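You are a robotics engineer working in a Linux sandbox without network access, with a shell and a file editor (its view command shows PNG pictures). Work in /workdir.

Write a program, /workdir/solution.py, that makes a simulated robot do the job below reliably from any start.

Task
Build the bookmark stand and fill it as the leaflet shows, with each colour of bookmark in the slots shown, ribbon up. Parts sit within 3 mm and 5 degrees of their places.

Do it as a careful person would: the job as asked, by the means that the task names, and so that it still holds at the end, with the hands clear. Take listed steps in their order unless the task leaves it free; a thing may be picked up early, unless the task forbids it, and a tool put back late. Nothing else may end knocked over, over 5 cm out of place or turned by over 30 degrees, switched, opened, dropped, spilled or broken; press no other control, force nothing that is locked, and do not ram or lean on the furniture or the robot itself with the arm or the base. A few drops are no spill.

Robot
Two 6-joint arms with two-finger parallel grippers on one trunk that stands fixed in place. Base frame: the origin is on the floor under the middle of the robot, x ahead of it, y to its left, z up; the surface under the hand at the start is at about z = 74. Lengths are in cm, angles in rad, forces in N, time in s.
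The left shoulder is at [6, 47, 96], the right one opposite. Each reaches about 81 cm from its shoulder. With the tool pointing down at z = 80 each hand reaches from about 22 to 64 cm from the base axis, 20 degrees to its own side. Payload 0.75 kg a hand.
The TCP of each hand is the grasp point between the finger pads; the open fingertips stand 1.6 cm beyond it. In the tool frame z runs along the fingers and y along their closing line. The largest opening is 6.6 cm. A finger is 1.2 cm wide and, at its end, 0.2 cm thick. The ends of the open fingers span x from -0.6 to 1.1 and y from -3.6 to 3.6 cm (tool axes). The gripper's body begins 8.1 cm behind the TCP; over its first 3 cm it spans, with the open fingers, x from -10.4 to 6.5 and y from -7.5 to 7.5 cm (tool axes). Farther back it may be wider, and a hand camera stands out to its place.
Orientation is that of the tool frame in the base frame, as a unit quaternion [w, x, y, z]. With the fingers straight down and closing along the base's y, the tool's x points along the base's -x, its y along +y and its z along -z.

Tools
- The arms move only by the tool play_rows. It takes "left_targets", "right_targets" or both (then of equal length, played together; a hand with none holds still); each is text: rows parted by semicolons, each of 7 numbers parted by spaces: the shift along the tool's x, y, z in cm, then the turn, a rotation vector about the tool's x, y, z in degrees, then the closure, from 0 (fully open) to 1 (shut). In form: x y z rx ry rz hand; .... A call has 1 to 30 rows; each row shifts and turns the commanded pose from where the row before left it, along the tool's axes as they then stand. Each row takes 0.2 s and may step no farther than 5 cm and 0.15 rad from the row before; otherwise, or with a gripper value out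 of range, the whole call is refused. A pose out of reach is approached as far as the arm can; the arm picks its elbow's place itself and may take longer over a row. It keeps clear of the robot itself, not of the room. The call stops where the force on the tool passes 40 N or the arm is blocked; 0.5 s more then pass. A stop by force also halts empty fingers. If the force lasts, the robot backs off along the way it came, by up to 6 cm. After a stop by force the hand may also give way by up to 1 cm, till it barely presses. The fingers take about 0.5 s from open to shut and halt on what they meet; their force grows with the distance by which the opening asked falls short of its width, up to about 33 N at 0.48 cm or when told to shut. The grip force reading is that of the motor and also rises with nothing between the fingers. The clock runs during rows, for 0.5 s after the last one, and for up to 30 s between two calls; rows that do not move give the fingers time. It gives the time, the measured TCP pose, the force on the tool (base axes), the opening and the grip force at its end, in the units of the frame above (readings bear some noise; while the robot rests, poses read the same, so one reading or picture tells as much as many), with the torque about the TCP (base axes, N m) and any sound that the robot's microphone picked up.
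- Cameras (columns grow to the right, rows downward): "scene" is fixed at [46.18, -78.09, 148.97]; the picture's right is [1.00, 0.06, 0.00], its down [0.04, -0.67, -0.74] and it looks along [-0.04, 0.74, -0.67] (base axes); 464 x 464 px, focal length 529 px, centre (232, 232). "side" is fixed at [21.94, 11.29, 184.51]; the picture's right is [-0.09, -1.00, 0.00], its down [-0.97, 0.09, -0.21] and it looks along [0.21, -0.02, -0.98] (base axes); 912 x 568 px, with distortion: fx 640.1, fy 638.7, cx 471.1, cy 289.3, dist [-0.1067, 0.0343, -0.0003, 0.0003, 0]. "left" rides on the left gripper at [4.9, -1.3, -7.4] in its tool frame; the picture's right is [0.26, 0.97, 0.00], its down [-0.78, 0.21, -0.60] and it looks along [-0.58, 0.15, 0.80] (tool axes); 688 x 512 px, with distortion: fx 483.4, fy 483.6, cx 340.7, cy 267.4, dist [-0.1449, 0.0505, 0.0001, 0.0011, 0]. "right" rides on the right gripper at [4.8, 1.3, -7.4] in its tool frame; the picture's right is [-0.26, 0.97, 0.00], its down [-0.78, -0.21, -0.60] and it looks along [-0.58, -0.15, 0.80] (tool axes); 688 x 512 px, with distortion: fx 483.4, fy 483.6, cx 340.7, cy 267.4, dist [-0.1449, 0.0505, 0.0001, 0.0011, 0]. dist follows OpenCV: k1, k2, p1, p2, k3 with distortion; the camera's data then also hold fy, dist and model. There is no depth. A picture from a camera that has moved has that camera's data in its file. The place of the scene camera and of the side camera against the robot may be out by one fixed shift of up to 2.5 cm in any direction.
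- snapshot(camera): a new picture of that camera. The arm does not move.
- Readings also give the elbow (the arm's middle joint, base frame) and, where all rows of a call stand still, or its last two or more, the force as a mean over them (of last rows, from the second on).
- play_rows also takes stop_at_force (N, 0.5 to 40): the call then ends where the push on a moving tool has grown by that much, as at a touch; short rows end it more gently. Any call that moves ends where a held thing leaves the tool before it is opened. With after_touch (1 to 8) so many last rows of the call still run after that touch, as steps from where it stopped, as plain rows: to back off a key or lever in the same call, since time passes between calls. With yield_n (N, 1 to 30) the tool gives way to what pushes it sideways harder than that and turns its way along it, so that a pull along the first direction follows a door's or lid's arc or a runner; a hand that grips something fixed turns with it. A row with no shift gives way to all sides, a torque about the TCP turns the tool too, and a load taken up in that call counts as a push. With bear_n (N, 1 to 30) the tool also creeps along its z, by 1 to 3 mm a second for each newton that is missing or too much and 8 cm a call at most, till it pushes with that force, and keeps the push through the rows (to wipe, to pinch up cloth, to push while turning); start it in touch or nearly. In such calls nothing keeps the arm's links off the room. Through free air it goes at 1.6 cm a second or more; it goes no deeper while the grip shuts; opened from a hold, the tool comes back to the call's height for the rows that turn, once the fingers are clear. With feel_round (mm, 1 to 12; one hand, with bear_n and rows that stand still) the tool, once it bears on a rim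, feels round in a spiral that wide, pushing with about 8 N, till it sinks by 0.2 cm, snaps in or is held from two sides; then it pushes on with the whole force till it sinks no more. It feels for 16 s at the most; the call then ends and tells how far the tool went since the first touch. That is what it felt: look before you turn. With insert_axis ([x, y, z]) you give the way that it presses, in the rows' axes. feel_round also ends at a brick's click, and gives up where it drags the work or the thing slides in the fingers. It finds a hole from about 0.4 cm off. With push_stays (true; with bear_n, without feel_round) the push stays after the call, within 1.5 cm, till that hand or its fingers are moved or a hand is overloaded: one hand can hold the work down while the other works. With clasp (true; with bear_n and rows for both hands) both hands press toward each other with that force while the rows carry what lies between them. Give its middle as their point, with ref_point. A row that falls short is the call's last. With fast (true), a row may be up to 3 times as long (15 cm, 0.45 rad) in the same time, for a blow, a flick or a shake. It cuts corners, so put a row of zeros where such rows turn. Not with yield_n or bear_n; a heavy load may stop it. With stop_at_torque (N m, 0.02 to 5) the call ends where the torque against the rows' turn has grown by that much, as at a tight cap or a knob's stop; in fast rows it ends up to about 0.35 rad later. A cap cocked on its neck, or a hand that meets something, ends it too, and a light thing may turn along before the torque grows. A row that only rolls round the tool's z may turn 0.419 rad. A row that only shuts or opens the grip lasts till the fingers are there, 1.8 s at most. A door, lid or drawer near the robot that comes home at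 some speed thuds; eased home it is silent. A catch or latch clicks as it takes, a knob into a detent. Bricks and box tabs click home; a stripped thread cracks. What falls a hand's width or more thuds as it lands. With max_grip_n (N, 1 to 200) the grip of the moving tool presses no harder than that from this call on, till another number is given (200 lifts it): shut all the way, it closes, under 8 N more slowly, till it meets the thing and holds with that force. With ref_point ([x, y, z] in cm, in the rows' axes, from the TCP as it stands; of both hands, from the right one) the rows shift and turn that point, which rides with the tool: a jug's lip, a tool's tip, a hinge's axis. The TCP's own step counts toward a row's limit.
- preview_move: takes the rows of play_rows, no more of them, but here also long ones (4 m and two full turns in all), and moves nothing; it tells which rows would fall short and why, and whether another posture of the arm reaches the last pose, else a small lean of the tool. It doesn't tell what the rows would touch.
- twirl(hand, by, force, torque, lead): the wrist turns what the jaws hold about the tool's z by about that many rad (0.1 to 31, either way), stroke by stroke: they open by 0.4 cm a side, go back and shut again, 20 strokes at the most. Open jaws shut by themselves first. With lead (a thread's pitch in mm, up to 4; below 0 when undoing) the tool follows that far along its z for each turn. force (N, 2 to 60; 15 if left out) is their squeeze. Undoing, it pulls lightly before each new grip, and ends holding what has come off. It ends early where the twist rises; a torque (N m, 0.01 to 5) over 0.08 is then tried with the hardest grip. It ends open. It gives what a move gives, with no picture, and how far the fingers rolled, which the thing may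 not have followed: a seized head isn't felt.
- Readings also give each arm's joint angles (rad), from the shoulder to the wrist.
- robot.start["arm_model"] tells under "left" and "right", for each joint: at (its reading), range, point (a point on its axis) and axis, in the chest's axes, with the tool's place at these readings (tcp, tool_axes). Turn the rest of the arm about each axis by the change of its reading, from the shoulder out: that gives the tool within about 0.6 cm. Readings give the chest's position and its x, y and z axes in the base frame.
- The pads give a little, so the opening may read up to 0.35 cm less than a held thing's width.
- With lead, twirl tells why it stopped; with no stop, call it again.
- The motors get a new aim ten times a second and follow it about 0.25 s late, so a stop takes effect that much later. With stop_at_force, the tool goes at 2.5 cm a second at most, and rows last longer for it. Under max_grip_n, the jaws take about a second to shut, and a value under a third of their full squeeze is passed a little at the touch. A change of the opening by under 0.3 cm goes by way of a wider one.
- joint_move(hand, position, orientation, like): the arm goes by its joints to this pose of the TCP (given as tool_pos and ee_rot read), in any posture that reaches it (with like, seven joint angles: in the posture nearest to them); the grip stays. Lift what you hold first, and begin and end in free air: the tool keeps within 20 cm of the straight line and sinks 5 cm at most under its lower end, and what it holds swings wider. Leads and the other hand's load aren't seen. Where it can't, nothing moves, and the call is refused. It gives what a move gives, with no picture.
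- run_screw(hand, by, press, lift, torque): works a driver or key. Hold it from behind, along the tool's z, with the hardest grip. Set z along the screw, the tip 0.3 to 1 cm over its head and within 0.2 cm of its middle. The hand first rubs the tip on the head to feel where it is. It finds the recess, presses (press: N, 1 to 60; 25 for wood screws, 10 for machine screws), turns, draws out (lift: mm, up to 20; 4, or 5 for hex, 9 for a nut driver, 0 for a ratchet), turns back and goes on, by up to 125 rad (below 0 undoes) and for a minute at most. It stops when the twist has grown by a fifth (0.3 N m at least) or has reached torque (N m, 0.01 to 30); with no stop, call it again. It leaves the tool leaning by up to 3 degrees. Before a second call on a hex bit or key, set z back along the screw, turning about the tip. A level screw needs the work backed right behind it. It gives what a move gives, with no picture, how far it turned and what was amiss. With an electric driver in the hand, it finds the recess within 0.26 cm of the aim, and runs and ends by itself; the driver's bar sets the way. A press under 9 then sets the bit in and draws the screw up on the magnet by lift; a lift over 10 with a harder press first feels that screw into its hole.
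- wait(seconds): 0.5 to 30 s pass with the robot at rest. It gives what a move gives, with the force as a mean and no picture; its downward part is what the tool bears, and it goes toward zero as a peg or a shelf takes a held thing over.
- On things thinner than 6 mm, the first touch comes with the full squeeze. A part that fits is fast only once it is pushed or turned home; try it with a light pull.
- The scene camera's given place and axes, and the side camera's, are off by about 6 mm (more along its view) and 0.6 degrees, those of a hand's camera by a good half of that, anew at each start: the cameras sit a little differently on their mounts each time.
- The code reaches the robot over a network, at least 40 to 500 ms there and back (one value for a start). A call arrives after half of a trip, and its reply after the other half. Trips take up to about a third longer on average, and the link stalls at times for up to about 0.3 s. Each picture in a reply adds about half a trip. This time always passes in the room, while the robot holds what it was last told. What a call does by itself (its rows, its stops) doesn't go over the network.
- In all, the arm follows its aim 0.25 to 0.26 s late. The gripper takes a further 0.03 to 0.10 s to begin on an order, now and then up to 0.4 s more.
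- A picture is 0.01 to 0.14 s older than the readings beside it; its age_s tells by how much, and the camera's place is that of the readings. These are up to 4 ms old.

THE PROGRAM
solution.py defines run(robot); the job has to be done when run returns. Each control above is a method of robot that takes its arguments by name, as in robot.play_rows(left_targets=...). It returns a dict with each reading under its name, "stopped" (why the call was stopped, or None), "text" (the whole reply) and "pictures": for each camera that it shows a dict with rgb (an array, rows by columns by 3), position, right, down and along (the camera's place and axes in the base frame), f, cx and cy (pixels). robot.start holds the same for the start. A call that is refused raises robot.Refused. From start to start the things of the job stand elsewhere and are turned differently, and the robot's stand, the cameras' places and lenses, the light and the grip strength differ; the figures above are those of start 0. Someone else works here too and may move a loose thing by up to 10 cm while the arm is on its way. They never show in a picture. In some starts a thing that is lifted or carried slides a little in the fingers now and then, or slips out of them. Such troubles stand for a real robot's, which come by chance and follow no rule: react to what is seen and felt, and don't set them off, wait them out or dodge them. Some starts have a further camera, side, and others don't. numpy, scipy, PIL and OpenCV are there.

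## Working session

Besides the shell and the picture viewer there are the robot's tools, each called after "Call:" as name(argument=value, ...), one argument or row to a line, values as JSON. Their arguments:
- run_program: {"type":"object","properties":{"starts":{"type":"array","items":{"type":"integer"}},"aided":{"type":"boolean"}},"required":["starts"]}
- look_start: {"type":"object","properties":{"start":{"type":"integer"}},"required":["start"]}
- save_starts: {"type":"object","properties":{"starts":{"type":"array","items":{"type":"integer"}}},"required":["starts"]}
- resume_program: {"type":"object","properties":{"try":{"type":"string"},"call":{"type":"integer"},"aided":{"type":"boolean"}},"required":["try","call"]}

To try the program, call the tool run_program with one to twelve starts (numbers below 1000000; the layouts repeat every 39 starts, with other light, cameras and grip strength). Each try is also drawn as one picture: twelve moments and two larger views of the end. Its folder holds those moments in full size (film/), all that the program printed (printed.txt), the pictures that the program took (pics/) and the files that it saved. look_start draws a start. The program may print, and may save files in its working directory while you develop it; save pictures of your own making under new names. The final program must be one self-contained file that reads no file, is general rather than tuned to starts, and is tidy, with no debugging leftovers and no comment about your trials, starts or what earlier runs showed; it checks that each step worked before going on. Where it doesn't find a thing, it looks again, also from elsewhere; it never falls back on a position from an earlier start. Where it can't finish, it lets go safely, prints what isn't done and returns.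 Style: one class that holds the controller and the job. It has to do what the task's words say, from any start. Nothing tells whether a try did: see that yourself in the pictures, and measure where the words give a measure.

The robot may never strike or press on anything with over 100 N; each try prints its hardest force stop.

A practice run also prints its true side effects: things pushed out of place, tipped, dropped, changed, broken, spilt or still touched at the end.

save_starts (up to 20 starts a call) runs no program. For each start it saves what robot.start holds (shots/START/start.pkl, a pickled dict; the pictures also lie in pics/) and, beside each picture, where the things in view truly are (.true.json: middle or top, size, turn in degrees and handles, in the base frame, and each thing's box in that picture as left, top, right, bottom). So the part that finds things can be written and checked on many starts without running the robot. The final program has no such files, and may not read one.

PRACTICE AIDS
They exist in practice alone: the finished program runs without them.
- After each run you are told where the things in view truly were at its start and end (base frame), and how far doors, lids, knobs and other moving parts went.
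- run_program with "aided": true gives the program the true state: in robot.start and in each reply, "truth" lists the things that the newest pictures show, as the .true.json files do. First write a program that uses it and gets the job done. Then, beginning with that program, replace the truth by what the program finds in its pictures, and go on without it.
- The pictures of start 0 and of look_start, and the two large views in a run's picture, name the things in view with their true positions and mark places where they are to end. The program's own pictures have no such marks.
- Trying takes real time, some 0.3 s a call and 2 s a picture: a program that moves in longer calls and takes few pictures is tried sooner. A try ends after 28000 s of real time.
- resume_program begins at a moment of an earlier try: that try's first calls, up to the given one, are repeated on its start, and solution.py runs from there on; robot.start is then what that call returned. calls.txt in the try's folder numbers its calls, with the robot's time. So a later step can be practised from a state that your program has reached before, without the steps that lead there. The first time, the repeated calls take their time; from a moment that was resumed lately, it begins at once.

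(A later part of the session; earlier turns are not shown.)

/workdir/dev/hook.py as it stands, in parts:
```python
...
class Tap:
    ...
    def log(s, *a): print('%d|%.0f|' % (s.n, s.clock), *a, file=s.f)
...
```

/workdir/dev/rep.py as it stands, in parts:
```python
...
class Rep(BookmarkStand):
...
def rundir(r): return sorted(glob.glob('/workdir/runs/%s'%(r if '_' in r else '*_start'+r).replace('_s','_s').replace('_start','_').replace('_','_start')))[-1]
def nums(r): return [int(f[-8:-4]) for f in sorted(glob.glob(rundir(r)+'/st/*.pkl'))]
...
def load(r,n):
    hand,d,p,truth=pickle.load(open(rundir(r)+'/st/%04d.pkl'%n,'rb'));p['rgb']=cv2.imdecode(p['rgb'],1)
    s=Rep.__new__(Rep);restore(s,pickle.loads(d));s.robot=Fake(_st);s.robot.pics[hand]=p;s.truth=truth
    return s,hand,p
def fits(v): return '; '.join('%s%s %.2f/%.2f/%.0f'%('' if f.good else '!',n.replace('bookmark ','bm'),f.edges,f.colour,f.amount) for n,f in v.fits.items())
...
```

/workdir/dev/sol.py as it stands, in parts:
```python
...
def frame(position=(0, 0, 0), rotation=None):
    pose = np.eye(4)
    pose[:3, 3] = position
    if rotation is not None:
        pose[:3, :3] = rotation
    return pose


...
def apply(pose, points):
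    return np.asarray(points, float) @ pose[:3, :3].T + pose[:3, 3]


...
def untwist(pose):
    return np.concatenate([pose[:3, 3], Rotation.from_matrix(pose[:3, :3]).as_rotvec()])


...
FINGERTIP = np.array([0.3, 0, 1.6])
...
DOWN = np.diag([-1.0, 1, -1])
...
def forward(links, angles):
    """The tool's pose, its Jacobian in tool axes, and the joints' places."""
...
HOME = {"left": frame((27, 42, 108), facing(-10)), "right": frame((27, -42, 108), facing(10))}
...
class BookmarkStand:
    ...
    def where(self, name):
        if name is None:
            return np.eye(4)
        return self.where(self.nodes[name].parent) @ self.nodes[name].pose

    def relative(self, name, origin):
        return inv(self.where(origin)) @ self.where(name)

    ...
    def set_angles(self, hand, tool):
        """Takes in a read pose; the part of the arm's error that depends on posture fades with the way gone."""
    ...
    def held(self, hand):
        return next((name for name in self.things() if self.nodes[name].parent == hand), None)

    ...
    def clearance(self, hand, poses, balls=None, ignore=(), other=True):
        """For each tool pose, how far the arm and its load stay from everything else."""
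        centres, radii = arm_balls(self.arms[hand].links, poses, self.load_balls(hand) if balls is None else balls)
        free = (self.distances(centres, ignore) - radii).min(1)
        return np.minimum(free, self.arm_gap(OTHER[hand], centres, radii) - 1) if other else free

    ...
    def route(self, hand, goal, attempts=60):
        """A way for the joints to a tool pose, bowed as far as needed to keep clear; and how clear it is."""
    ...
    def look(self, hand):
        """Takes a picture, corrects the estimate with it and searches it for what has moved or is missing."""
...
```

Call:
resume_program(
  try="015_start13",
  call=93,
  aided=true,
)

```text
start 13: the program ran to its end; ended at 376 s after 141 calls; force stops 0; side effects: none; picture: runs/016_start13/film.png
truly, at the start (base frame, cm): bookmark stand base middle [46.0, 9.8, 74.7], turned -105.0 degrees; stepped side middle [63.9, 49.7, 80.1], turned -90.0 degrees; stepped side middle [63.9, 35.3, 80.1], turned -90.0 degrees; slotted rail middle [34.7, 43.0, 75.1], turned 63.0 degrees; slotted rail middle [50.7, 42.5, 75.9], turned -90.0 degrees; pink sign middle [55.3, 42.5, 76.8], turned -90.0 degrees; blue back board middle [59.5, 42.5, 77.6], turned -90.0 degrees; green bookmark middle [59.1, -22.6, 82.7], turned -83.0 degrees; pink bookmark middle [50.8, -29.4, 82.7], turned -83.0 degrees; yellow bookmark middle [48.6, -12.1, 82.7], turned -83.0 degrees; blue bookmark middle [58.2, -16.9, 82.7], turned -83.0 degrees; yellow bookmark middle [59.8, -28.3, 82.7], turned -83.0 degrees; blue bookmark middle [50.2, -23.6, 82.7], turned -83.0 degrees; green bookmark middle [49.5, -17.8, 82.7], turned -83.0 degrees; pink bookmark middle [57.8, -11.1, 82.7], turned -83.0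 degrees; wood parts board middle [54.5, 42.5, 75.9], turned -90.0 degrees
truly, at the end (base frame, cm): bookmark stand base middle [29.8, 4.1, 74.7], turned -89.0 degrees; stepped side middle [29.5, 15.3, 77.7], turned 2.0 degrees; stepped side middle [30.1, -7.1, 77.7], turned 1.0 degrees; slotted rail middle [34.5, 43.0, 75.1], turned 64.0 degrees; slotted rail middle [48.5, 42.2, 75.9], turned -93.0 degrees; pink sign middle [52.4, 41.4, 77.6], turned -92.0 degrees; blue back board middle [35.2, 4.3, 81.4], turned -89.0 degrees; green bookmark middle [59.1, -22.6, 82.7], turned -83.0 degrees; pink bookmark middle [50.8, -29.4, 82.7], turned -83.0 degrees; yellow bookmark middle [48.6, -12.1, 82.7], turned -83.0 degrees; blue bookmark middle [58.2, -16.9, 82.7], turned -83.0 degrees; yellow bookmark middle [59.8, -28.3, 82.7], turned -83.0 degrees; blue bookmark middle [50.2, -23.6, 82.7], turned -83.0 degrees; green bookmark middle [49.5, -17.8, 82.7], turned -83.0 degrees; pink bookmark middle [57.8, -11.1, 82.7], turned -83.0 degrees; wood parts board middle [51.6, 41.6, 75.9], turned -92.0 degrees
```

```bash
cd /workdir/dev; ./lg 016_13 | cut -c1-220; python3 - <<'EOF'
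import pickle,numpy as np
f=open('../runs/015_start13/moves.pkl','rb')
while 1:
    try: r=pickle.load(f)
    except EOFError: break
    if 99<r['n']<106: print(r['n']+1,r['hand'],len(r['c']),r['o'],r['by'][-3:])
EOF
```

```text
21 X .5 [.07 .27 -.49] [.07 .27 -.49] 3.1 w .92 [.07 .27 -.49] [.92, .92, .92, .92] [.11 .31 -.22] 6.9 moved [.07 -0. -.02 -.06 .07 -.47]
42 X .7 [-.05 .21 -0.] [-.04 .28 -0.] 16.5 w .0 [.05 .34 .16] [.0, .0, .0, .0] [.08 .05 -.11] 1.4 moved [-0. .48 .02 -7.04 -.06 .64]
45 refit rack [1.15 .97 -.11 .68 -.16 -.1] .479 .439
45 refit rail 2 [.32 1.09 .24 5.28 .04 -1.5] .916 .666
46 refit rail 1 [-0. -1.62 -.01 .04 0. -1.03] 1.0 .5
63 X .85 [-.03 .16 -.02] [-.03 .18 -.02] 17.6 w .0 [-.06 .34 .07] [.0, .0, .0, .0] [.09 .53 .19] 2.0 moved [.03 -.07 -.06 .43 -.24 -.01]
83 refit rail 1 [-.08 .72 0. .04 -.09 .08] .766 .671
83 X 1.0 [-.04 .21 -.02] [.08 .57 .04] 16.4 w .0 [-0. .66 .19] [.0, .0, .0, .0] [.02 .62 .23] 2.2 moved [.1 -.66 -.04 .7 -.02 .09]
103 refit rack [-.05 -4. .05 .59 .12 -.36] .397 .398
103 X 1.3 [.03 .27 -.41] [.11 .34 -1.14] 2.9 w .29 [.1 .34 -1.09] [.29, .29, .29, .29] [.11 .34 -.37] 14.0 moved [0. 0. -.01 -.04 -.02 -.02]
122 refit rail 2 [-.06 -2.8 -.11 .4 -.25 -.39] .883 .697
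122 X .7 [-.01 .34 -.35] [-.02 .27 -.56] 2.2 w .29 [-.06 .21 -.56] [.29, .29, .29, .29] [.1 .34 -.13] 6.0 moved [-.01 -2.78 -.12 .39 -.15 -.42]
141 X .85 [-.05 -.22 -.5] [-.05 -.26 -.66] 7.0 w .92 [-.05 -.22 -.66] [.92, .92, .92, .92] [-.08 -.38 -.65] 2.3 moved [-.07 -.25 .01 -.16 .01 -1.23]
141 END real 150 cpu 8
101 left 3 0.92 ['pick_up', 'reach_for', 'grip']
102 left 7 0.92 ['pick_up', 'move', 'follow']
103 right 20 6.59 ['travel', 'glide', 'follow']
104 left 37 0.0 ['travel', 'glide', 'follow']
106 left 3 6.55 ['persist', 'free_hands', 'grip']
```

```bash
cd /workdir/dev; export OMP_NUM_THREADS=1; cat >> rep.py <<'EOF'
def moves(r):
    f=open(rundir(r)+'/moves.pkl','rb');out=[]
    while 1:
        try: out.append(pickle.load(f))
        except EOFError: return out
EOF
cat > c7.py <<'EOF'
from rep import *
Rep.loud=False
M=moves('016_13');N=nums('016_13');s=None
for m in M:
    n=m['n']+1
    if n>70: break
    if m['hand']!='left' or n<N[0]: continue
    k=max(x for x in N if x<n)
    if n-k>7: continue
    if s is None or s.k!=k: s,h,p=load('016_13',k);v=s.look(h);s.k=k;print('pic',k,fits(v))
    name='rail 2' if s.relative('left','rail 2')[:2,3].__abs__().max()<4 else 'rail 1'
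    s.set_angles('left',forward(s.links['left'],m['q1'])[0]);print(n,m['by'][-2:],m['o'],apply(s.relative('left',name),FINGERTIP),(untwist(s.relative('left',name)@frame(rotation=DOWN))*57.3)[3:])
EOF
python3 c7.py | tr -s ' ' | head -32; K=.9 python3 rep.py 016_13:24
```

```text
pic 4 rack 0.67/0.82/135; rail 2 0.93/0.95/135; rail 1 0.93/0.95/135; sign 0.76/0.88/73
5 ['finish', 'grip'] 1.66 [-1.27 1.09 3.73] [ 0.54 -0.19 0.17]
6 ['move', 'follow'] 1.66 [-1.24 0.68 2.39] [-0.41 0.2 -0.01]
7 ['finish', 'settle'] 1.66 [-1.11 0.69 2.39] [-0.36 0.2 0.11]
8 ['finish', 'settle'] 1.66 [-1.02 0.97 2.55] [ 0.03 -0.01 0.25]
9 ['finish', 'settle'] 1.66 [-1. 1.05 2.55] [ 0.24 -0.16 0.41]
10 ['move', 'follow'] 1.66 [-1.13 0.97 1.71] [0.15 0.16 0.17]
11 ['move', 'follow'] 1.66 [-1.13 0.97 1.71] [0.15 0.16 0.17]
pic 21 rack 0.70/0.78/136; rail 1 0.93/0.96/135; sign 0.81/0.85/85; rail 2 0.95/0.96/125
22 ['glide', 'follow'] 6.59 [-1.22 0.89 3.86] [ -0.07 -0.36 179.75]
pic 25 rail 2 0.93/0.79/161; rack 0.69/0.74/60; rail 1 0.94/0.80/162; !sign 0.19/0.85/70
26 ['finish', 'grip'] 1.72 [-1.13 0.87 3.9 ] [ 0.43 -0.21 -179.98]
27 ['move', 'follow'] 1.72 [-1.1 1.05 2.59] [ -0.04 0.28 -179.73]
28 ['finish', 'settle'] 1.72 [-1.1 1.05 2.59] [ -0.04 0.28 -179.73]
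29 ['finish', 'settle'] 1.72 [-1.11 0.99 2.52] [ -0.04 0.28 -179.73]
30 ['finish', 'settle'] 1.72 [-1.16 0.95 2.51] [ -0.05 0.1 -179.67]
31 ['move', 'follow'] 1.78 [-1.25 0.91 2.2 ] [ -0.07 -0.17 -179.73]
32 ['move', 'follow'] 1.87 [-1.24 0.98 2.2 ] [ -0.05 0.1 -179.73]
pic 42 rack 0.46/0.91/73; !rail 1 0.03/0.86/40; !sign 0.44/0.63/33; rail 2 0.48/0.97/11
43 ['glide', 'follow'] 6.53 [-1.73 0.87 3.68] [-0.01 0.48 0.69]
pic 46 rack 0.60/0.77/130; rail 2 0.94/0.96/147; rail 1 0.94/0.96/135; !sign 0.38/0.89/62
47 ['finish', 'grip'] 1.68 [-1.86 0.2 3.52] [-5.82 0.6 1.72]
48 ['move', 'follow'] 1.68 [-1.02 1.08 2.78] [ 0.19 -0.01 -0.4 ]
49 ['finish', 'settle'] 1.68 [-0.92 1.04 2.65] [ 0.29 -0.3 -0.49]
50 ['finish', 'settle'] 1.68 [-0.97 0.95 2.65] [ 0.06 -0.29 -0.61]
51 ['finish', 'settle'] 1.68 [-1.26 0.88 2.61] [-0.06 0.48 -1.06]
52 ['move', 'follow'] 1.76 [-1.23 0.86 2.18] [-0.19 0.15 -0.09]
53 ['move', 'follow'] 1.83 [-1.23 0.88 2.18] [-0.14 0.15 -0.09]
pic 63 rack 0.60/0.82/160; rail 1 0.66/0.96/103; sign 0.87/0.85/79; rail 2 0.74/0.94/134
64 ['glide', 'follow'] 6.55 [0.26 1.17 3.97] [0.67 0.19 1.12]
pic 66 rack 0.61/0.82/132; rail 2 0.94/0.96/123; rail 1 0.95/0.96/124; !sign 0.21/0.88/75
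67 ['finish', 'grip'] 1.66 [0.52 0.96 3.87] [0.62 0.13 0.89]
```

View /workdir/my/m.jpg

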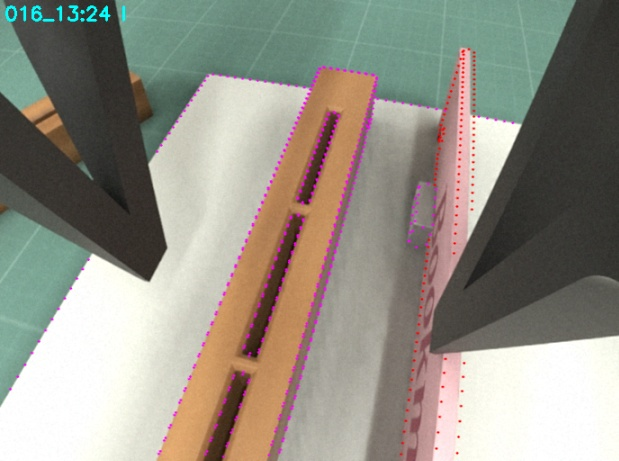

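```bash
cd /workdir/dev; export OMP_NUM_THREADS=1; cat > c8.py <<'EOF'
from rep import *
Rep.loud=False
for r in ('015_2','015_1'):
  M={m['n']+1:m for m in moves(r)};N=nums(r)
  for l in open(rundir(r)+'/log.txt'):
    if 'PLACED' in l and 'bookmark' in l:
        n=int(l.split('|')[0]);k=max(x for x in N if x<n);s,h,p=load(r,k);s.look(h);name=s.held('right')
        if not name: continue
        st=[x for x in s.steps if x.part==name][0];f=lambda:apply(inv(st.pose)@s.relative(name,'base'),(0,0,12.2))-(0,0,12.2);out=[f()]
        for j in range(k+1,n): s.set_angles('right',forward(s.links['right'],M[j]['q1'])[0]);out.append(f())
        print(n,*out,'lean',l.split('[')[1].split()[3])
s=Rep.__new__(Rep);n=max(x for x in nums('015_5'));s,h,p=load('015_5',n);s.look(h);M=moves('015_5');print(n,[(m['n']+1,m['hand'][0],m['by'][-2]) for m in M[-7:]])
print(s.where('left')[:3,3], s.route('left',HOME['left'])[0], s.clearance('left',np.array([s.where('left'),HOME['left']])))
EOF
python3 c8.py | tr -s ' '; grep -n "refit rack\|cand rack" ../runs/014_start2/log.txt | cut -c1-90 | head -5; ./lg 014_2 "STEP\|slide\|grasp r" | head
```

```text
262 [-0.01 -0.07 0.12] [-0.09 -0.04 -0.02] [ 0.07 -0.11 4.5 ] [ 0.28 -0.19 4.74] lean -3.4
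285 [-0.03 -0.16 0.01] [ 0.01 -0.06 0.01] [ 0.16 -0.12 4.42] [ 0.12 -0.1 4.74] lean 1.98
307 [ 0.05 -0.05 0.13] [0.01 0.03 0.1 ] [0.01 0.02 4.57] [0.04 0.03 4.69] lean -3.
333 [-0.02 0.16 -0.03] [0.06 0.11 0.01] [0.1 0.13 4.29] [0.09 0.08 4.32] lean -2.02
362 [0.08 0.12 0.08] [0.08 0.08 0.05] [0.15 0.13 4.7 ] [0.09 0.1 4.73] lean -1.24
419 [0.22 0.2 0.18] [0.21 0.15 0.64] [0.25 0.21 5.1 ] [0.25 0.11 5.22] lean -0.02
443 [-0.01 -0. -0.07] [-0.03 0.01 0.1 ] [-0.11 0.17 4.64] [-0.14 0.12 4.68] lean -3.92
469 [ 0.03 0.03 -0.05] [ 0.04 -0.03 -0.05] [0.1 0.08 4.41] [0.12 0.07 4.44] lean 0.26
286 [ 0.06 -0.19 0.13] [ 0.04 -0.14 -0.31] [-0.15 -0.13 4.02] [-0.12 -0.09 3.82] lean -0.78
318 [-0.02 -0.06 0.08] [-0.06 0. 0.14] [-0.11 0.05 4.57] [-0.03 -0.02 4.52] lean 1.45
347 [-0.02 -0.06 0.05] [-0.07 -0.08 0.17] [-0.08 -0.06 4.98] [ 0.03 -0.14 5.1 ] lean -0.52
376 [-0.07 -0.12 -0.03] [-0.05 -0.13 -0.12] [-0.13 -0.13 4.11] [-0.11 -0.18 4.2 ] lean 2.38
406 [-0.2 -0.11 0.11] [-0.07 0.01 0.03] [-0.07 -0.22 4.53] [-0.02 -0.2 4.61] lean 0.58
434 [-0.07 -0.26 0.16] [-0.13 -0.15 -0.09] [-0.15 -0.17 4.2 ] [-0.02 -0.14 4.23] lean 1.7
217 [(216, 'r', 'glide'), (218, 'r', 'reach_for'), (219, 'r', 'move'), (220, 'r', 'reach_for'), (221, 'r', 'move'), (222, 'l', 'glide'), (223, 'l', 'free_hands')]
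[24.32 3.5 84.04] 0.19999999999995288 [1.3 7. ]
2:5|6| cand rack 0.39 [49.24 23.99] -91 e0.70 c0.79 sh0.83 su1.2
3:5|6| cand rack 0.17 [51.18 26.73] -3 e0.16 c0.20 sh0.99 su1.7
4:5|6| cand rack 0.13 [50.11 25.29] 91 e0.12 c0.25 sh0.83 su1.8
174:157|356| cand rack 0.37 [55.83 28.25] -150 e0.14 c0.61 sh0.86 su2.6
175:157|356| cand rack 0.36 [56.15 28.99] -146 e0.17 c0.62 sh0.92 su2.7
8 slide right .151 10 .226
8 grasp rail 2 .444 [0. 0. .9] -20 30.0 .0
39 STEP right side
63 STEP left side
86 STEP back board
```

```bash
cd /workdir; wc -l dev/*.py
```

```text
    14 dev/a1.py
    24 dev/a10.py
    39 dev/a11.py
    14 dev/a12.py
    22 dev/a2.py
    14 dev/a3.py
    15 dev/a4.py
    19 dev/a5.py
    19 dev/a6.py
    15 dev/a7.py
    28 dev/a8.py
     9 dev/a9.py
   139 dev/arm.py
    14 dev/b1.py
    15 dev/b2.py
    17 dev/b3.py
    12 dev/b4.py
    10 dev/b5.py
    12 dev/b6.py
    28 dev/base0.py
    15 dev/build.py
    12 dev/c1.py
    22 dev/c2.py
    12 dev/c3.py
     5 dev/c4.py
    15 dev/c5.py
    11 dev/c6.py
    12 dev/c7.py
    13 dev/c8.py
   338 dev/core.py
    20 dev/disc.py
    42 dev/dry.py
     3 dev/dsum.py
     5 dev/ed.py
    56 dev/exp1.py
    40 dev/exp2.py
    16 dev/exp3.py
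    37 dev/exp4.py
    19 dev/exp5.py
   111 dev/find.py
   125 dev/geo.py
    63 dev/hook.py
   338 dev/job.py
  1616 dev/keep_015.py
    24 dev/kin.py
   115 dev/parts.py
   120 dev/plan.py
    35 dev/rep.py
    25 dev/show.py
  1552 dev/sol.py
    81 dev/t0.py
    11 dev/truth.py
    34 dev/v0.py
   270 dev/vis.py
  5692 total
```

```bash
cd /workdir/dev; cat geo.py parts.py arm.py
```

```text
"""Builds the bookmark stand and fills it, guided by the two hand cameras."""
from itertools import product
from types import SimpleNamespace as Record

import cv2
import numpy as np
from numpy.linalg import inv, norm
from scipy.spatial.distance import cdist
from scipy.spatial.transform import Rotation


# ---------------------------------------------------------------- poses

def frame(position=(0, 0, 0), rotation=None):
    pose = np.eye(4)
    pose[:3, 3] = position
    if rotation is not None:
        pose[:3, :3] = rotation
    return pose


def frames(positions, rotations):
    poses = np.tile(np.eye(4), (len(positions), 1, 1))
    poses[:, :3, 3], poses[:, :3, :3] = positions, rotations
    return poses


def raised(pose, height):
    return frame((0, 0, height)) @ pose


def turn(axis, degrees):
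    return Rotation.from_euler(axis, degrees, degrees=True).as_matrix()


def flat(x, y, z, yaw=0.0):
    return frame((x, y, z), turn("z", yaw))


def yaw_of(pose):
    return np.degrees(np.arctan2(pose[1, 0], pose[0, 0]))


def wrap(degrees, period=360.0):
    return (degrees + period / 2) % period - period / 2


def apply(pose, points):
    return np.asarray(points, float) @ pose[:3, :3].T + pose[:3, 3]


def twist(vector):
    """The pose for a shift (cm) and a rotation vector (rad)."""
    return frame(vector[:3], cv2.Rodrigues(np.array(vector[3:], float))[0])


def untwist(pose):
    return np.concatenate([pose[:3, 3], Rotation.from_matrix(pose[:3, :3]).as_rotvec()])


def skew(v):
    return np.array([[0, -v[2], v[1]], [v[2], 0, -v[0]], [-v[1], v[0], 0]])


def adjoint(pose):
    """Maps a small twist in the pose's own axes to the same motion in its parent's axes."""
    rotation = pose[:3, :3]
    return np.block([[rotation, skew(pose[:3, 3]) @ rotation], [np.zeros((3, 3)), rotation]])


def spread(x, y, z, about_x, about_y, about_z):
    """The covariance of a twist from its deviations in cm and degrees."""
    return np.diag(np.square([x, y, z, *np.radians([about_x, about_y, about_z])]))


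# ---------------------------------------------------------------- shapes

def prism(outline, y0, y1):
    """Edges of an anticlockwise (x, z) outline drawn out along y: ends, face normals, convexity."""
    points = np.array([(x, 0.0, z) for x, z in outline])
    steps = np.roll(points, -1, 0) - points
    normals = np.stack([steps[:, 2], 0 * steps[:, 1], -steps[:, 0]], 1) / norm(steps, axis=1)[:, None]
    y = np.array([0.0, 1, 0])
    edges = []
    for i, (point, step, normal) in enumerate(zip(points, steps, normals)):
        edges.append((point + y0 * y, point + step + y0 * y, normal, -y, True))
        edges.append((point + y1 * y, point + step + y1 * y, normal, y, True))
        edges.append((point + y0 * y, point + y1 * y, normal, normals[i - 1], step @ normals[i - 1] < 0))
    return edges


def block(x0, x1, y0, y1, z0, z1):
    return prism([(x0, z0), (x1, z0), (x1, z1), (x0, z1)], y0, y1)


def rim(x0, x1, y0, y1, z):
    """The edges round the mouth of a slot."""
    corners = np.array([(x0, y0, z), (x1, y0, z), (x1, y1, z), (x0, y1, z)], float)
    up = np.array([0.0, 0, 1])
    return [(a, b, up, np.cross(up, b - a) / norm(b - a), True) for a, b in zip(corners, np.roll(corners, -1, 0))]


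def box_distance(points, low, high):
    """The distance from points to the nearest of some boxes; negative inside."""
    beyond = np.maximum(low - points[..., None, :], points[..., None, :] - high)
    return (norm(np.maximum(beyond, 0), axis=-1) + np.minimum(beyond.max(-1), 0)).min(-1)


def box_corners(low, high):
    return np.array([(x, y, z) for x in (low[0], high[0]) for y in (low[1], high[1]) for z in (low[2], high[2])])


def shape(edges, solids, colour, spacing=0.3):
    """Sample points along the edges, with boxes (x0, x1, y0, y1, z0, z1) that hide what is behind."""
    rows = []
    for a, b, first, second, convex in edges:
        count = max(1, int(norm(b - a) / spacing))
        for part in (np.arange(count) + 0.5) / count:
            rows.append([*(a + part * (b - a)), *((b - a) / norm(b - a)), *first, *second, convex, count])
    rows = np.array(rows, float)
    solids = np.array(solids, float).reshape(-1, 3, 2)
    return Record(points=rows[:, :3], along=rows[:, 3:6], first=rows[:, 6:9], second=rows[:, 9:12],
                  convex=rows[:, 12] > 0, weight=np.clip(np.sqrt(12 / rows[:, 13]), 0.35, 1.5),
                  low=solids[..., 0], high=solids[..., 1], colour=colour,
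                  probes=rows[np.unique(np.floor(rows[:, :3] / 2.2), axis=0, return_index=True)[1], :3])
from geo import *
#---
TABLE = 74.0
WIDEST = 6.6
FINGERTIP = np.array([0.3, 0, 1.6])
BASE_TOP = 1.4
SIDE_X = 11.2
SLOTS = (-7.65, -2.55, 2.55, 7.65)
SLOT_FLOOR = 0.7
HALF_TURN = flat(0, 0, 0, 180)


def leaflet_steps():
    """What goes where on the base, in the leaflet's order. The sign's side is -y.

    The gates are the heights above its place at which an edge of the part has to find a slot or a notch.
    """
    steps = [("right side", "side", flat(SIDE_X, 0, BASE_TOP, 90), [1.0]),
             ("left side", "side", flat(-SIDE_X, 0, BASE_TOP, 90), [1.0]),
             ("back board", "back board", flat(0, 5.4, BASE_TOP + 3.2), [2.4, 1.0]),
             ("back rail", "rail", flat(0, 3.4, BASE_TOP + 4.0), [1.6, 0.8]),
             ("front rail", "rail", flat(0, -2.2, BASE_TOP + 0.8), [1.6, 0.8]),
             ("sign", "sign", flat(0, -5.4, BASE_TOP + 0.2), [2.2, 1.0])]
    for row, rail, colours in (("front", steps[4], "green pink yellow blue"), ("back", steps[3], "yellow blue green pink")):
        steps += [(f"{colour} bookmark of the {row} row", colour, rail[2] @ frame((x, 0, SLOT_FLOOR)), [2.2 - SLOT_FLOOR])
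                  for x, colour in zip(SLOTS, colours.split())]
    return [Record(label=label, kind=kind, pose=pose, gates=gates, part=None, done=False)
            for label, kind, pose, gates in steps]


def leading_points(name):
    """The two points of a part that have to find their way in."""
    x, z = {"side": (3.5, -1), "bookmark": (2.25, 0)}.get(name.split()[0], (SIDE_X, 0))
    return np.array([(-x, 0, z), (x, 0, z)])


def base_shape():
    edges = block(-12.8, 12.8, -6.5, 6.5, 0, BASE_TOP)
    solids = [(-10.86, 10.86, -6.5, 6.5, 0, BASE_TOP), (-12.8, 12.8, -6.5, -3.54, 0, BASE_TOP),
              (-12.8, 12.8, 3.54, 6.5, 0, BASE_TOP), (11.66, 12.8, -6.5, 6.5, 0, BASE_TOP),
              (-12.8, -11.66, -6.5, 6.5, 0, BASE_TOP)]
    for x in (-SIDE_X, SIDE_X):
        edges += rim(x - 0.34, x + 0.34, -3.54, 3.54, BASE_TOP - 0.13)
    return shape(edges, solids, "pine")


def side_shape():
    def notch(middle, half, floor, top):
        return [(middle + half + 0.12, top), (middle + half, top - 0.12), (middle + half, floor),
                (middle - half, floor), (middle - half, top - 0.12), (middle - half - 0.12, top)]

    outline = [(-6.4, 0), (-3.5, 0), (-3.5, -1), (3.5, -1), (3.5, 0), (6.4, 0), (6.4, 5.3), (6.1, 5.6),
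               *notch(5.4, 0.25, 4.2, 5.6), *notch(3.4, 1.25, 4.8, 5.6), (1.3, 5.6), (0.2, 2.4),
               *notch(-2.2, 1.25, 1.6, 2.4), *notch(-5.4, 0.25, 1.2, 2.4), (-6.1, 2.4), (-6.4, 2.1)]
    columns = [(-6.4, 6.4, 0, 1.2), (-3.5, 3.5, -1, 1.6), (-6.4, -5.65, 0, 2.25), (-5.15, -3.45, 0, 2.33),
               (-0.95, 6.4, 0, 2.33), (0.82, 6.4, 0, 4.2), (1.05, 5.15, 0, 4.8), (1.3, 2.15, 0, 5.53),
               (4.65, 5.15, 0, 5.53), (5.65, 6.4, 0, 5.35)]
    return shape(prism(outline, -0.3, 0.3), [(a, b, -0.3, 0.3, c, d) for a, b, c, d in columns], "ply", 0.2)


def notched(half, height, depth):
    """Edges and boxes of a cross piece with a notch for each side."""
    outline = [(-12.6, 0)]
    for x in (-SIDE_X, SIDE_X):
        outline += [(x - 0.47, 0), (x - 0.35, 0.12), (x - 0.35, depth),
                    (x + 0.35, depth), (x + 0.35, 0.12), (x + 0.47, 0)]
    outline += [(12.6, 0), (12.6, height), (-12.6, height)]
    spans = [(-12.6, 12.6, depth), (-10.8, 10.8, 0), (11.6, 12.6, 0), (-12.6, -11.6, 0)]
    return prism(outline, -half, half), [(a, b, -half, half, z, height) for a, b, z in spans]


def rail_shape():
    edges, _ = notched(1.2, 2.2, 0.8)
    solids = notched(1.2, 2.0, 0.8)[1] + [(-12.6, 12.6, 0.33, 1.2, 0.8, 2.2), (-12.6, 12.6, -1.2, -0.33, 0.8, 2.2)]
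    for x in SLOTS:
        edges += rim(x - 2.3, x + 2.3, -0.2, 0.2, 2.07)
    return shape(edges, solids, "orange")


def bookmark_shape(colour):
    edges = block(-2.25, 2.25, -0.15, 0.15, 0, 14) + block(-0.5, 0.5, -0.05, 0.05, 13.9, 15.4)
    return shape(edges, [(-2.25, 2.25, -0.15, 0.15, 0, 14), (-0.5, 0.5, -0.05, 0.05, 14, 15.4)], colour)


def blocks_shape(solids):
    return shape([edge for solid in solids for edge in block(*solid)], solids, "white", 0.4)


def rack_shape():
    clips = [(x - 1, x + 1, y + d - 0.3, y + d + 0.3, 0.8, 2.0)
             for x in (-7, 7) for y in (0.8, 5.0) for d in (-0.58, 0.58)]
    return blocks_shape([(-14, 14, -11, 11, 0, 0.8), (-12.7, 12.7, 8.3, 10.5, 0.8, 3.8)] + clips)


def holder_shape():
    return blocks_shape([(-13, 13, -7.5, 7.5, 0, 1.0)]
                        + [(-11.8, 11.8, y - 0.8, y + 0.8, 1.0, 3.2) for y in (-4.5, 4.5)])


def finger_corners(opening, side):
    """The last 3 cm of a finger in the tool frame: four corners at its end, four farther up."""
    corners = np.array([(-0.21, 0, 1.6), (0.81, 0, 1.6), (0.81, 0.16, 1.6), (-0.21, 0.16, 1.6),
                        (-1.15, 0.25, -1.4), (1.45, 0.25, -1.4), (1.45, 1.38, -1.4), (-1.15, 1.38, -1.4)])
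    return (corners + (0, opening / 2, 0)) * (1, side, 1)


def fingers_shape():
    """The outline of the open fingers as the hand's own camera sees it."""
    edges = []
    for side in (-1, 1):
        corners = finger_corners(WIDEST, side)
        inward, x, z = np.array([0.0, -side, 0]), np.array([1.0, 0, 0]), np.array([0.0, 0, 1])
        edges += [(corners[0], corners[1], inward, z, True), (corners[0], corners[4], inward, -x, True),
                  (corners[2], corners[6], x, -inward, True)]
    return shape(edges, [], "grey", 0.05)
from geo import *
#---
# ---------------------------------------------------------------- arm kinematics

DOWN = np.diag([-1.0, 1, -1])
STRETCHED = turn("y", -90) @ DOWN
JOINT_LOW = np.array([-2.9, -1.7, -1.25, -2.0, 0.2, -2.95])
JOINT_HIGH = np.array([2.9, 1.2, 1.1, 2.0, 2.15, 2.95])


def arm_links(start, hand):
    """Shoulder and link lengths of an arm that yaws, pitches twice and ends in a roll-pitch-roll wrist."""
    model = start["arm_model"][hand]
    shoulder, elbow, wrist = np.array(model["point"])[[1, 3, 5]]
    upper = elbow - shoulder
    out = np.sign(upper[:2] @ (wrist - shoulder)[:2]) * norm(upper[:2])
    return Record(shoulder=shoulder + start["chest position"], upper=norm(upper), fore=norm(wrist - elbow),
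                  hand=norm(model["tcp"] - wrist), crook=np.arctan2(out, upper[2]) - model["at"][1],
                  mirror=np.sign(model["axis"][0][2]))


def forward(links, angles):
    """The tool's pose, its Jacobian in tool axes, and the joints' places."""
    rotation, point, axes, points = np.eye(3), links.shoulder, [], []
    upper = links.upper * np.array([np.sin(links.crook), 0, np.cos(links.crook)])
    none = np.zeros(3)
    for axis, angle, link in zip((2, 1, 1, 0, 1, 0), angles,
                                 (none, upper, (links.fore, 0, 0), none, none, (links.hand, 0, 0))):
        axes.append(rotation[:, axis])
        points.append(point)
        rotation = rotation @ cv2.Rodrigues(np.eye(3)[axis] * angle)[0]
        point = point + rotation @ link
    rotation, axes, points = rotation @ STRETCHED, np.array(axes), np.array(points)
    jacobian = np.hstack([np.cross(axes, point - points) @ rotation, axes @ rotation]).T
    return frame(point, rotation), jacobian, points


def tool_poses(links, angles):
    """The tool's poses for many sets of joint angles."""
    upper = Rotation.from_euler("ZY", angles[:, :2] + (0, links.crook))
    forearm = Rotation.from_euler("ZY", np.c_[angles[:, 0], angles[:, 1] + angles[:, 2]])
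    hand = forearm * Rotation.from_euler("XYX", angles[:, 3:])
    return frames(links.shoulder + upper.apply((0, 0, links.upper)) + forearm.apply((links.fore, 0, 0))
                  + hand.apply((links.hand, 0, 0)), hand.as_matrix() @ STRETCHED)


def inverse(links, poses):
    """Joint angles (elbow up) for one pose or many; beyond reach the elbow comes out straight."""
    wrist = poses[..., :3, 3] - links.hand * poses[..., :3, 2] - links.shoulder
    bend = np.arccos(np.clip(((wrist ** 2).sum(-1) - links.upper ** 2 - links.fore ** 2)
                             / (2 * links.upper * links.fore), -1, 1))
    lean = (np.arctan2(norm(wrist[..., :2], axis=-1), wrist[..., 2])
            - np.arctan2(links.fore * np.sin(bend), links.upper + links.fore * np.cos(bend)))
    heading = np.arctan2(wrist[..., 1], wrist[..., 0])
    forearm = Rotation.from_euler("ZY", np.stack([heading, lean + bend - np.pi / 2], -1)).inv().as_matrix()
    rest = forearm @ poses[..., :3, :3] @ STRETCHED.T
    return np.stack([heading, lean - links.crook, bend + links.crook - np.pi / 2,
                     np.arctan2(rest[..., 1, 0], -rest[..., 2, 0]), np.arccos(np.clip(rest[..., 0, 0], -1, 1)),
                     np.arctan2(rest[..., 0, 1], rest[..., 0, 2])], -1)


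def joint_margin(links, poses):
    angles = inverse(links, poses)
    return np.minimum(angles - JOINT_LOW, JOINT_HIGH - angles).min(-1)


def joint_play(links, angles):
    """How far each motor's aim must lead its joint: against the arm's weight, and against friction."""
    pose, _, points = forward(links, angles)
    ahead = np.array([np.cos(angles[0]), np.sin(angles[0]), 0])
    elbow, wrist, hand = (np.array([points[2], points[3], apply(pose, (0, 0, -11))]) - links.shoulder) @ ahead
    on_shoulder, on_elbow = elbow + wrist / 2 + hand, wrist / 2 + hand - 1.5 * elbow
    sag = np.array([0, -0.22 * on_shoulder, -0.2 * on_elbow, 0, 0, 0])
    friction = np.array([5, max(4, 0.13 * on_shoulder), 6, 1.5, 1.5, 4])
    return sag / 1000, friction / 1000


def facing(yaw, tilt=0.0):
    """Fingers down with the camera looking along yaw, then tipped forward."""
    return turn("z", yaw) @ turn("y", -tilt) @ DOWN


def grasps_of(name):
    """The ways to pinch a thing. With an offset, one fingertip goes into a slot and the other outside its wall."""
    def holds(point, width, opening, steepest, lean, cost=0.0, offset=(0, 0, 0), yaws=(0, 180)):
        for yaw, tilt in product(yaws, range(-steepest, steepest + 1, 5)):
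            tool = frame(point, facing(yaw, tilt)) @ frame(-FINGERTIP)
            yield Record(name=name, point=np.array(point, float), tool=tool, taking=tool, width=width, opening=opening,
                         release=width + 0.4 if any(offset) else min(opening, 3.5), lean=lean, offset=np.array(offset, float),
                         tilt=tilt, cost=cost + (tilt / 30) ** 2)

    ways = {"base": [holds((12.17 * end, 0, 0.65), 1.26, 2.1, 35, 0, 0, (0.16 * end, 0, 0), (-90, 90)) for end in (-1, 1)],
            "side": [holds((x, 0, z), 0.6, 2.4, 45, 12, cost) for x, z, cost in ((0.5, 1.2, 0), (2, 3.2, 0.3))],
            "back": [holds((x, 0, 3.7), 0.4, 2.2, 35, 8, abs(x) / 3) for x in (-3, 0, 3)],
            "sign": [holds((x, 0, 2.3), 0.4, 1.8, 35, 8, abs(x) / 3) for x in (-3, 0, 3)],
            "rail": [holds((0, 0, 0.9), 2.4, 4.0, 35, 0)]
                    + [holds((x, y, 1.73), 1.0, 1.7, 5, 0, 1.5, (0, y / 3, 0)) for x in (-1.2, 1.2) for y in (-0.7, 0.7)],
            "bookmark": [holds((0, 0, 12.2), 0.3, 2.4, 35, 8)]}
    return [grasp for way in ways[name.split()[0]] for grasp in way]


def between(first, last, parts):
    """Poses on the straight way between two."""
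    step = untwist(inv(first) @ last)
    return np.array([first @ twist(step * part) for part in parts])


def eased(length, speed):
    """Parts of a way, one for each row, that start and end gently."""
    count = int(1.3 * length / speed + 0.7 * np.sqrt(length)) + 1
    return np.sin(np.pi / 2 * np.arange(1, count + 1) / count) ** 2


def separation(first, last):
    """A length for the way between two poses, a turn counted at the length of the hand."""
    step = untwist(inv(first) @ last)
    return np.hypot(norm(step[:3]), 20 * norm(step[3:]))


def hand_balls(hand, opening):
    """Balls (x, y, z, radius) that cover a gripper, in its tool frame; the first eight are the fingers."""
    finger = [(0.3, 0.25, 1.05, 0.55), (0.2, 0.55, -0.4, 0.95), (0.2, 1.0, -2.5, 1.6), (0.6, 1.3, -5.5, 2.6)]
    side = 1 if hand == "right" else -1
    return np.array([(x, sign * (opening / 2 + y), z, radius) for x, y, z, radius in finger for sign in (-1, 1)]
                    + [(0, y, -9.3, 2.3) for y in (-6.3, -3, 0, 3, 6.3)]
                    + [(5.5, 1.4 * side, -8.2, 1.5), (3.5, side, -10, 1.5), (0, 0, -13, 3.5), (0, 0, -17, 3.5),
                       (-8.8, 0, -12.2, 3.6), (-4.5, 0, -14, 2.2)])


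def arm_balls(links, poses, carried):
    """Centres (pose, ball, xyz) and radii of balls that cover an arm and what its tool carries."""
    angles = inverse(links, poses)
    heading, lean = angles[:, 0], angles[:, 1] + links.crook
    elbow = links.shoulder + links.upper * np.stack(
        [np.cos(heading) * np.sin(lean), np.sin(heading) * np.sin(lean), np.cos(lean)], 1)
    wrist = poses[:, :3, 3] - links.hand * poses[:, :3, 2]
    forearm = wrist[:, None] + np.linspace(0, 1, 6)[:, None] * (elbow - wrist)[:, None]
    tool = carried[:, :3] @ poses[:, :3, :3].transpose(0, 2, 1) + poses[:, None, :3, 3]
    return np.concatenate([tool, forearm], 1), np.append(carried[:, 3], [5.0] * 6)
```

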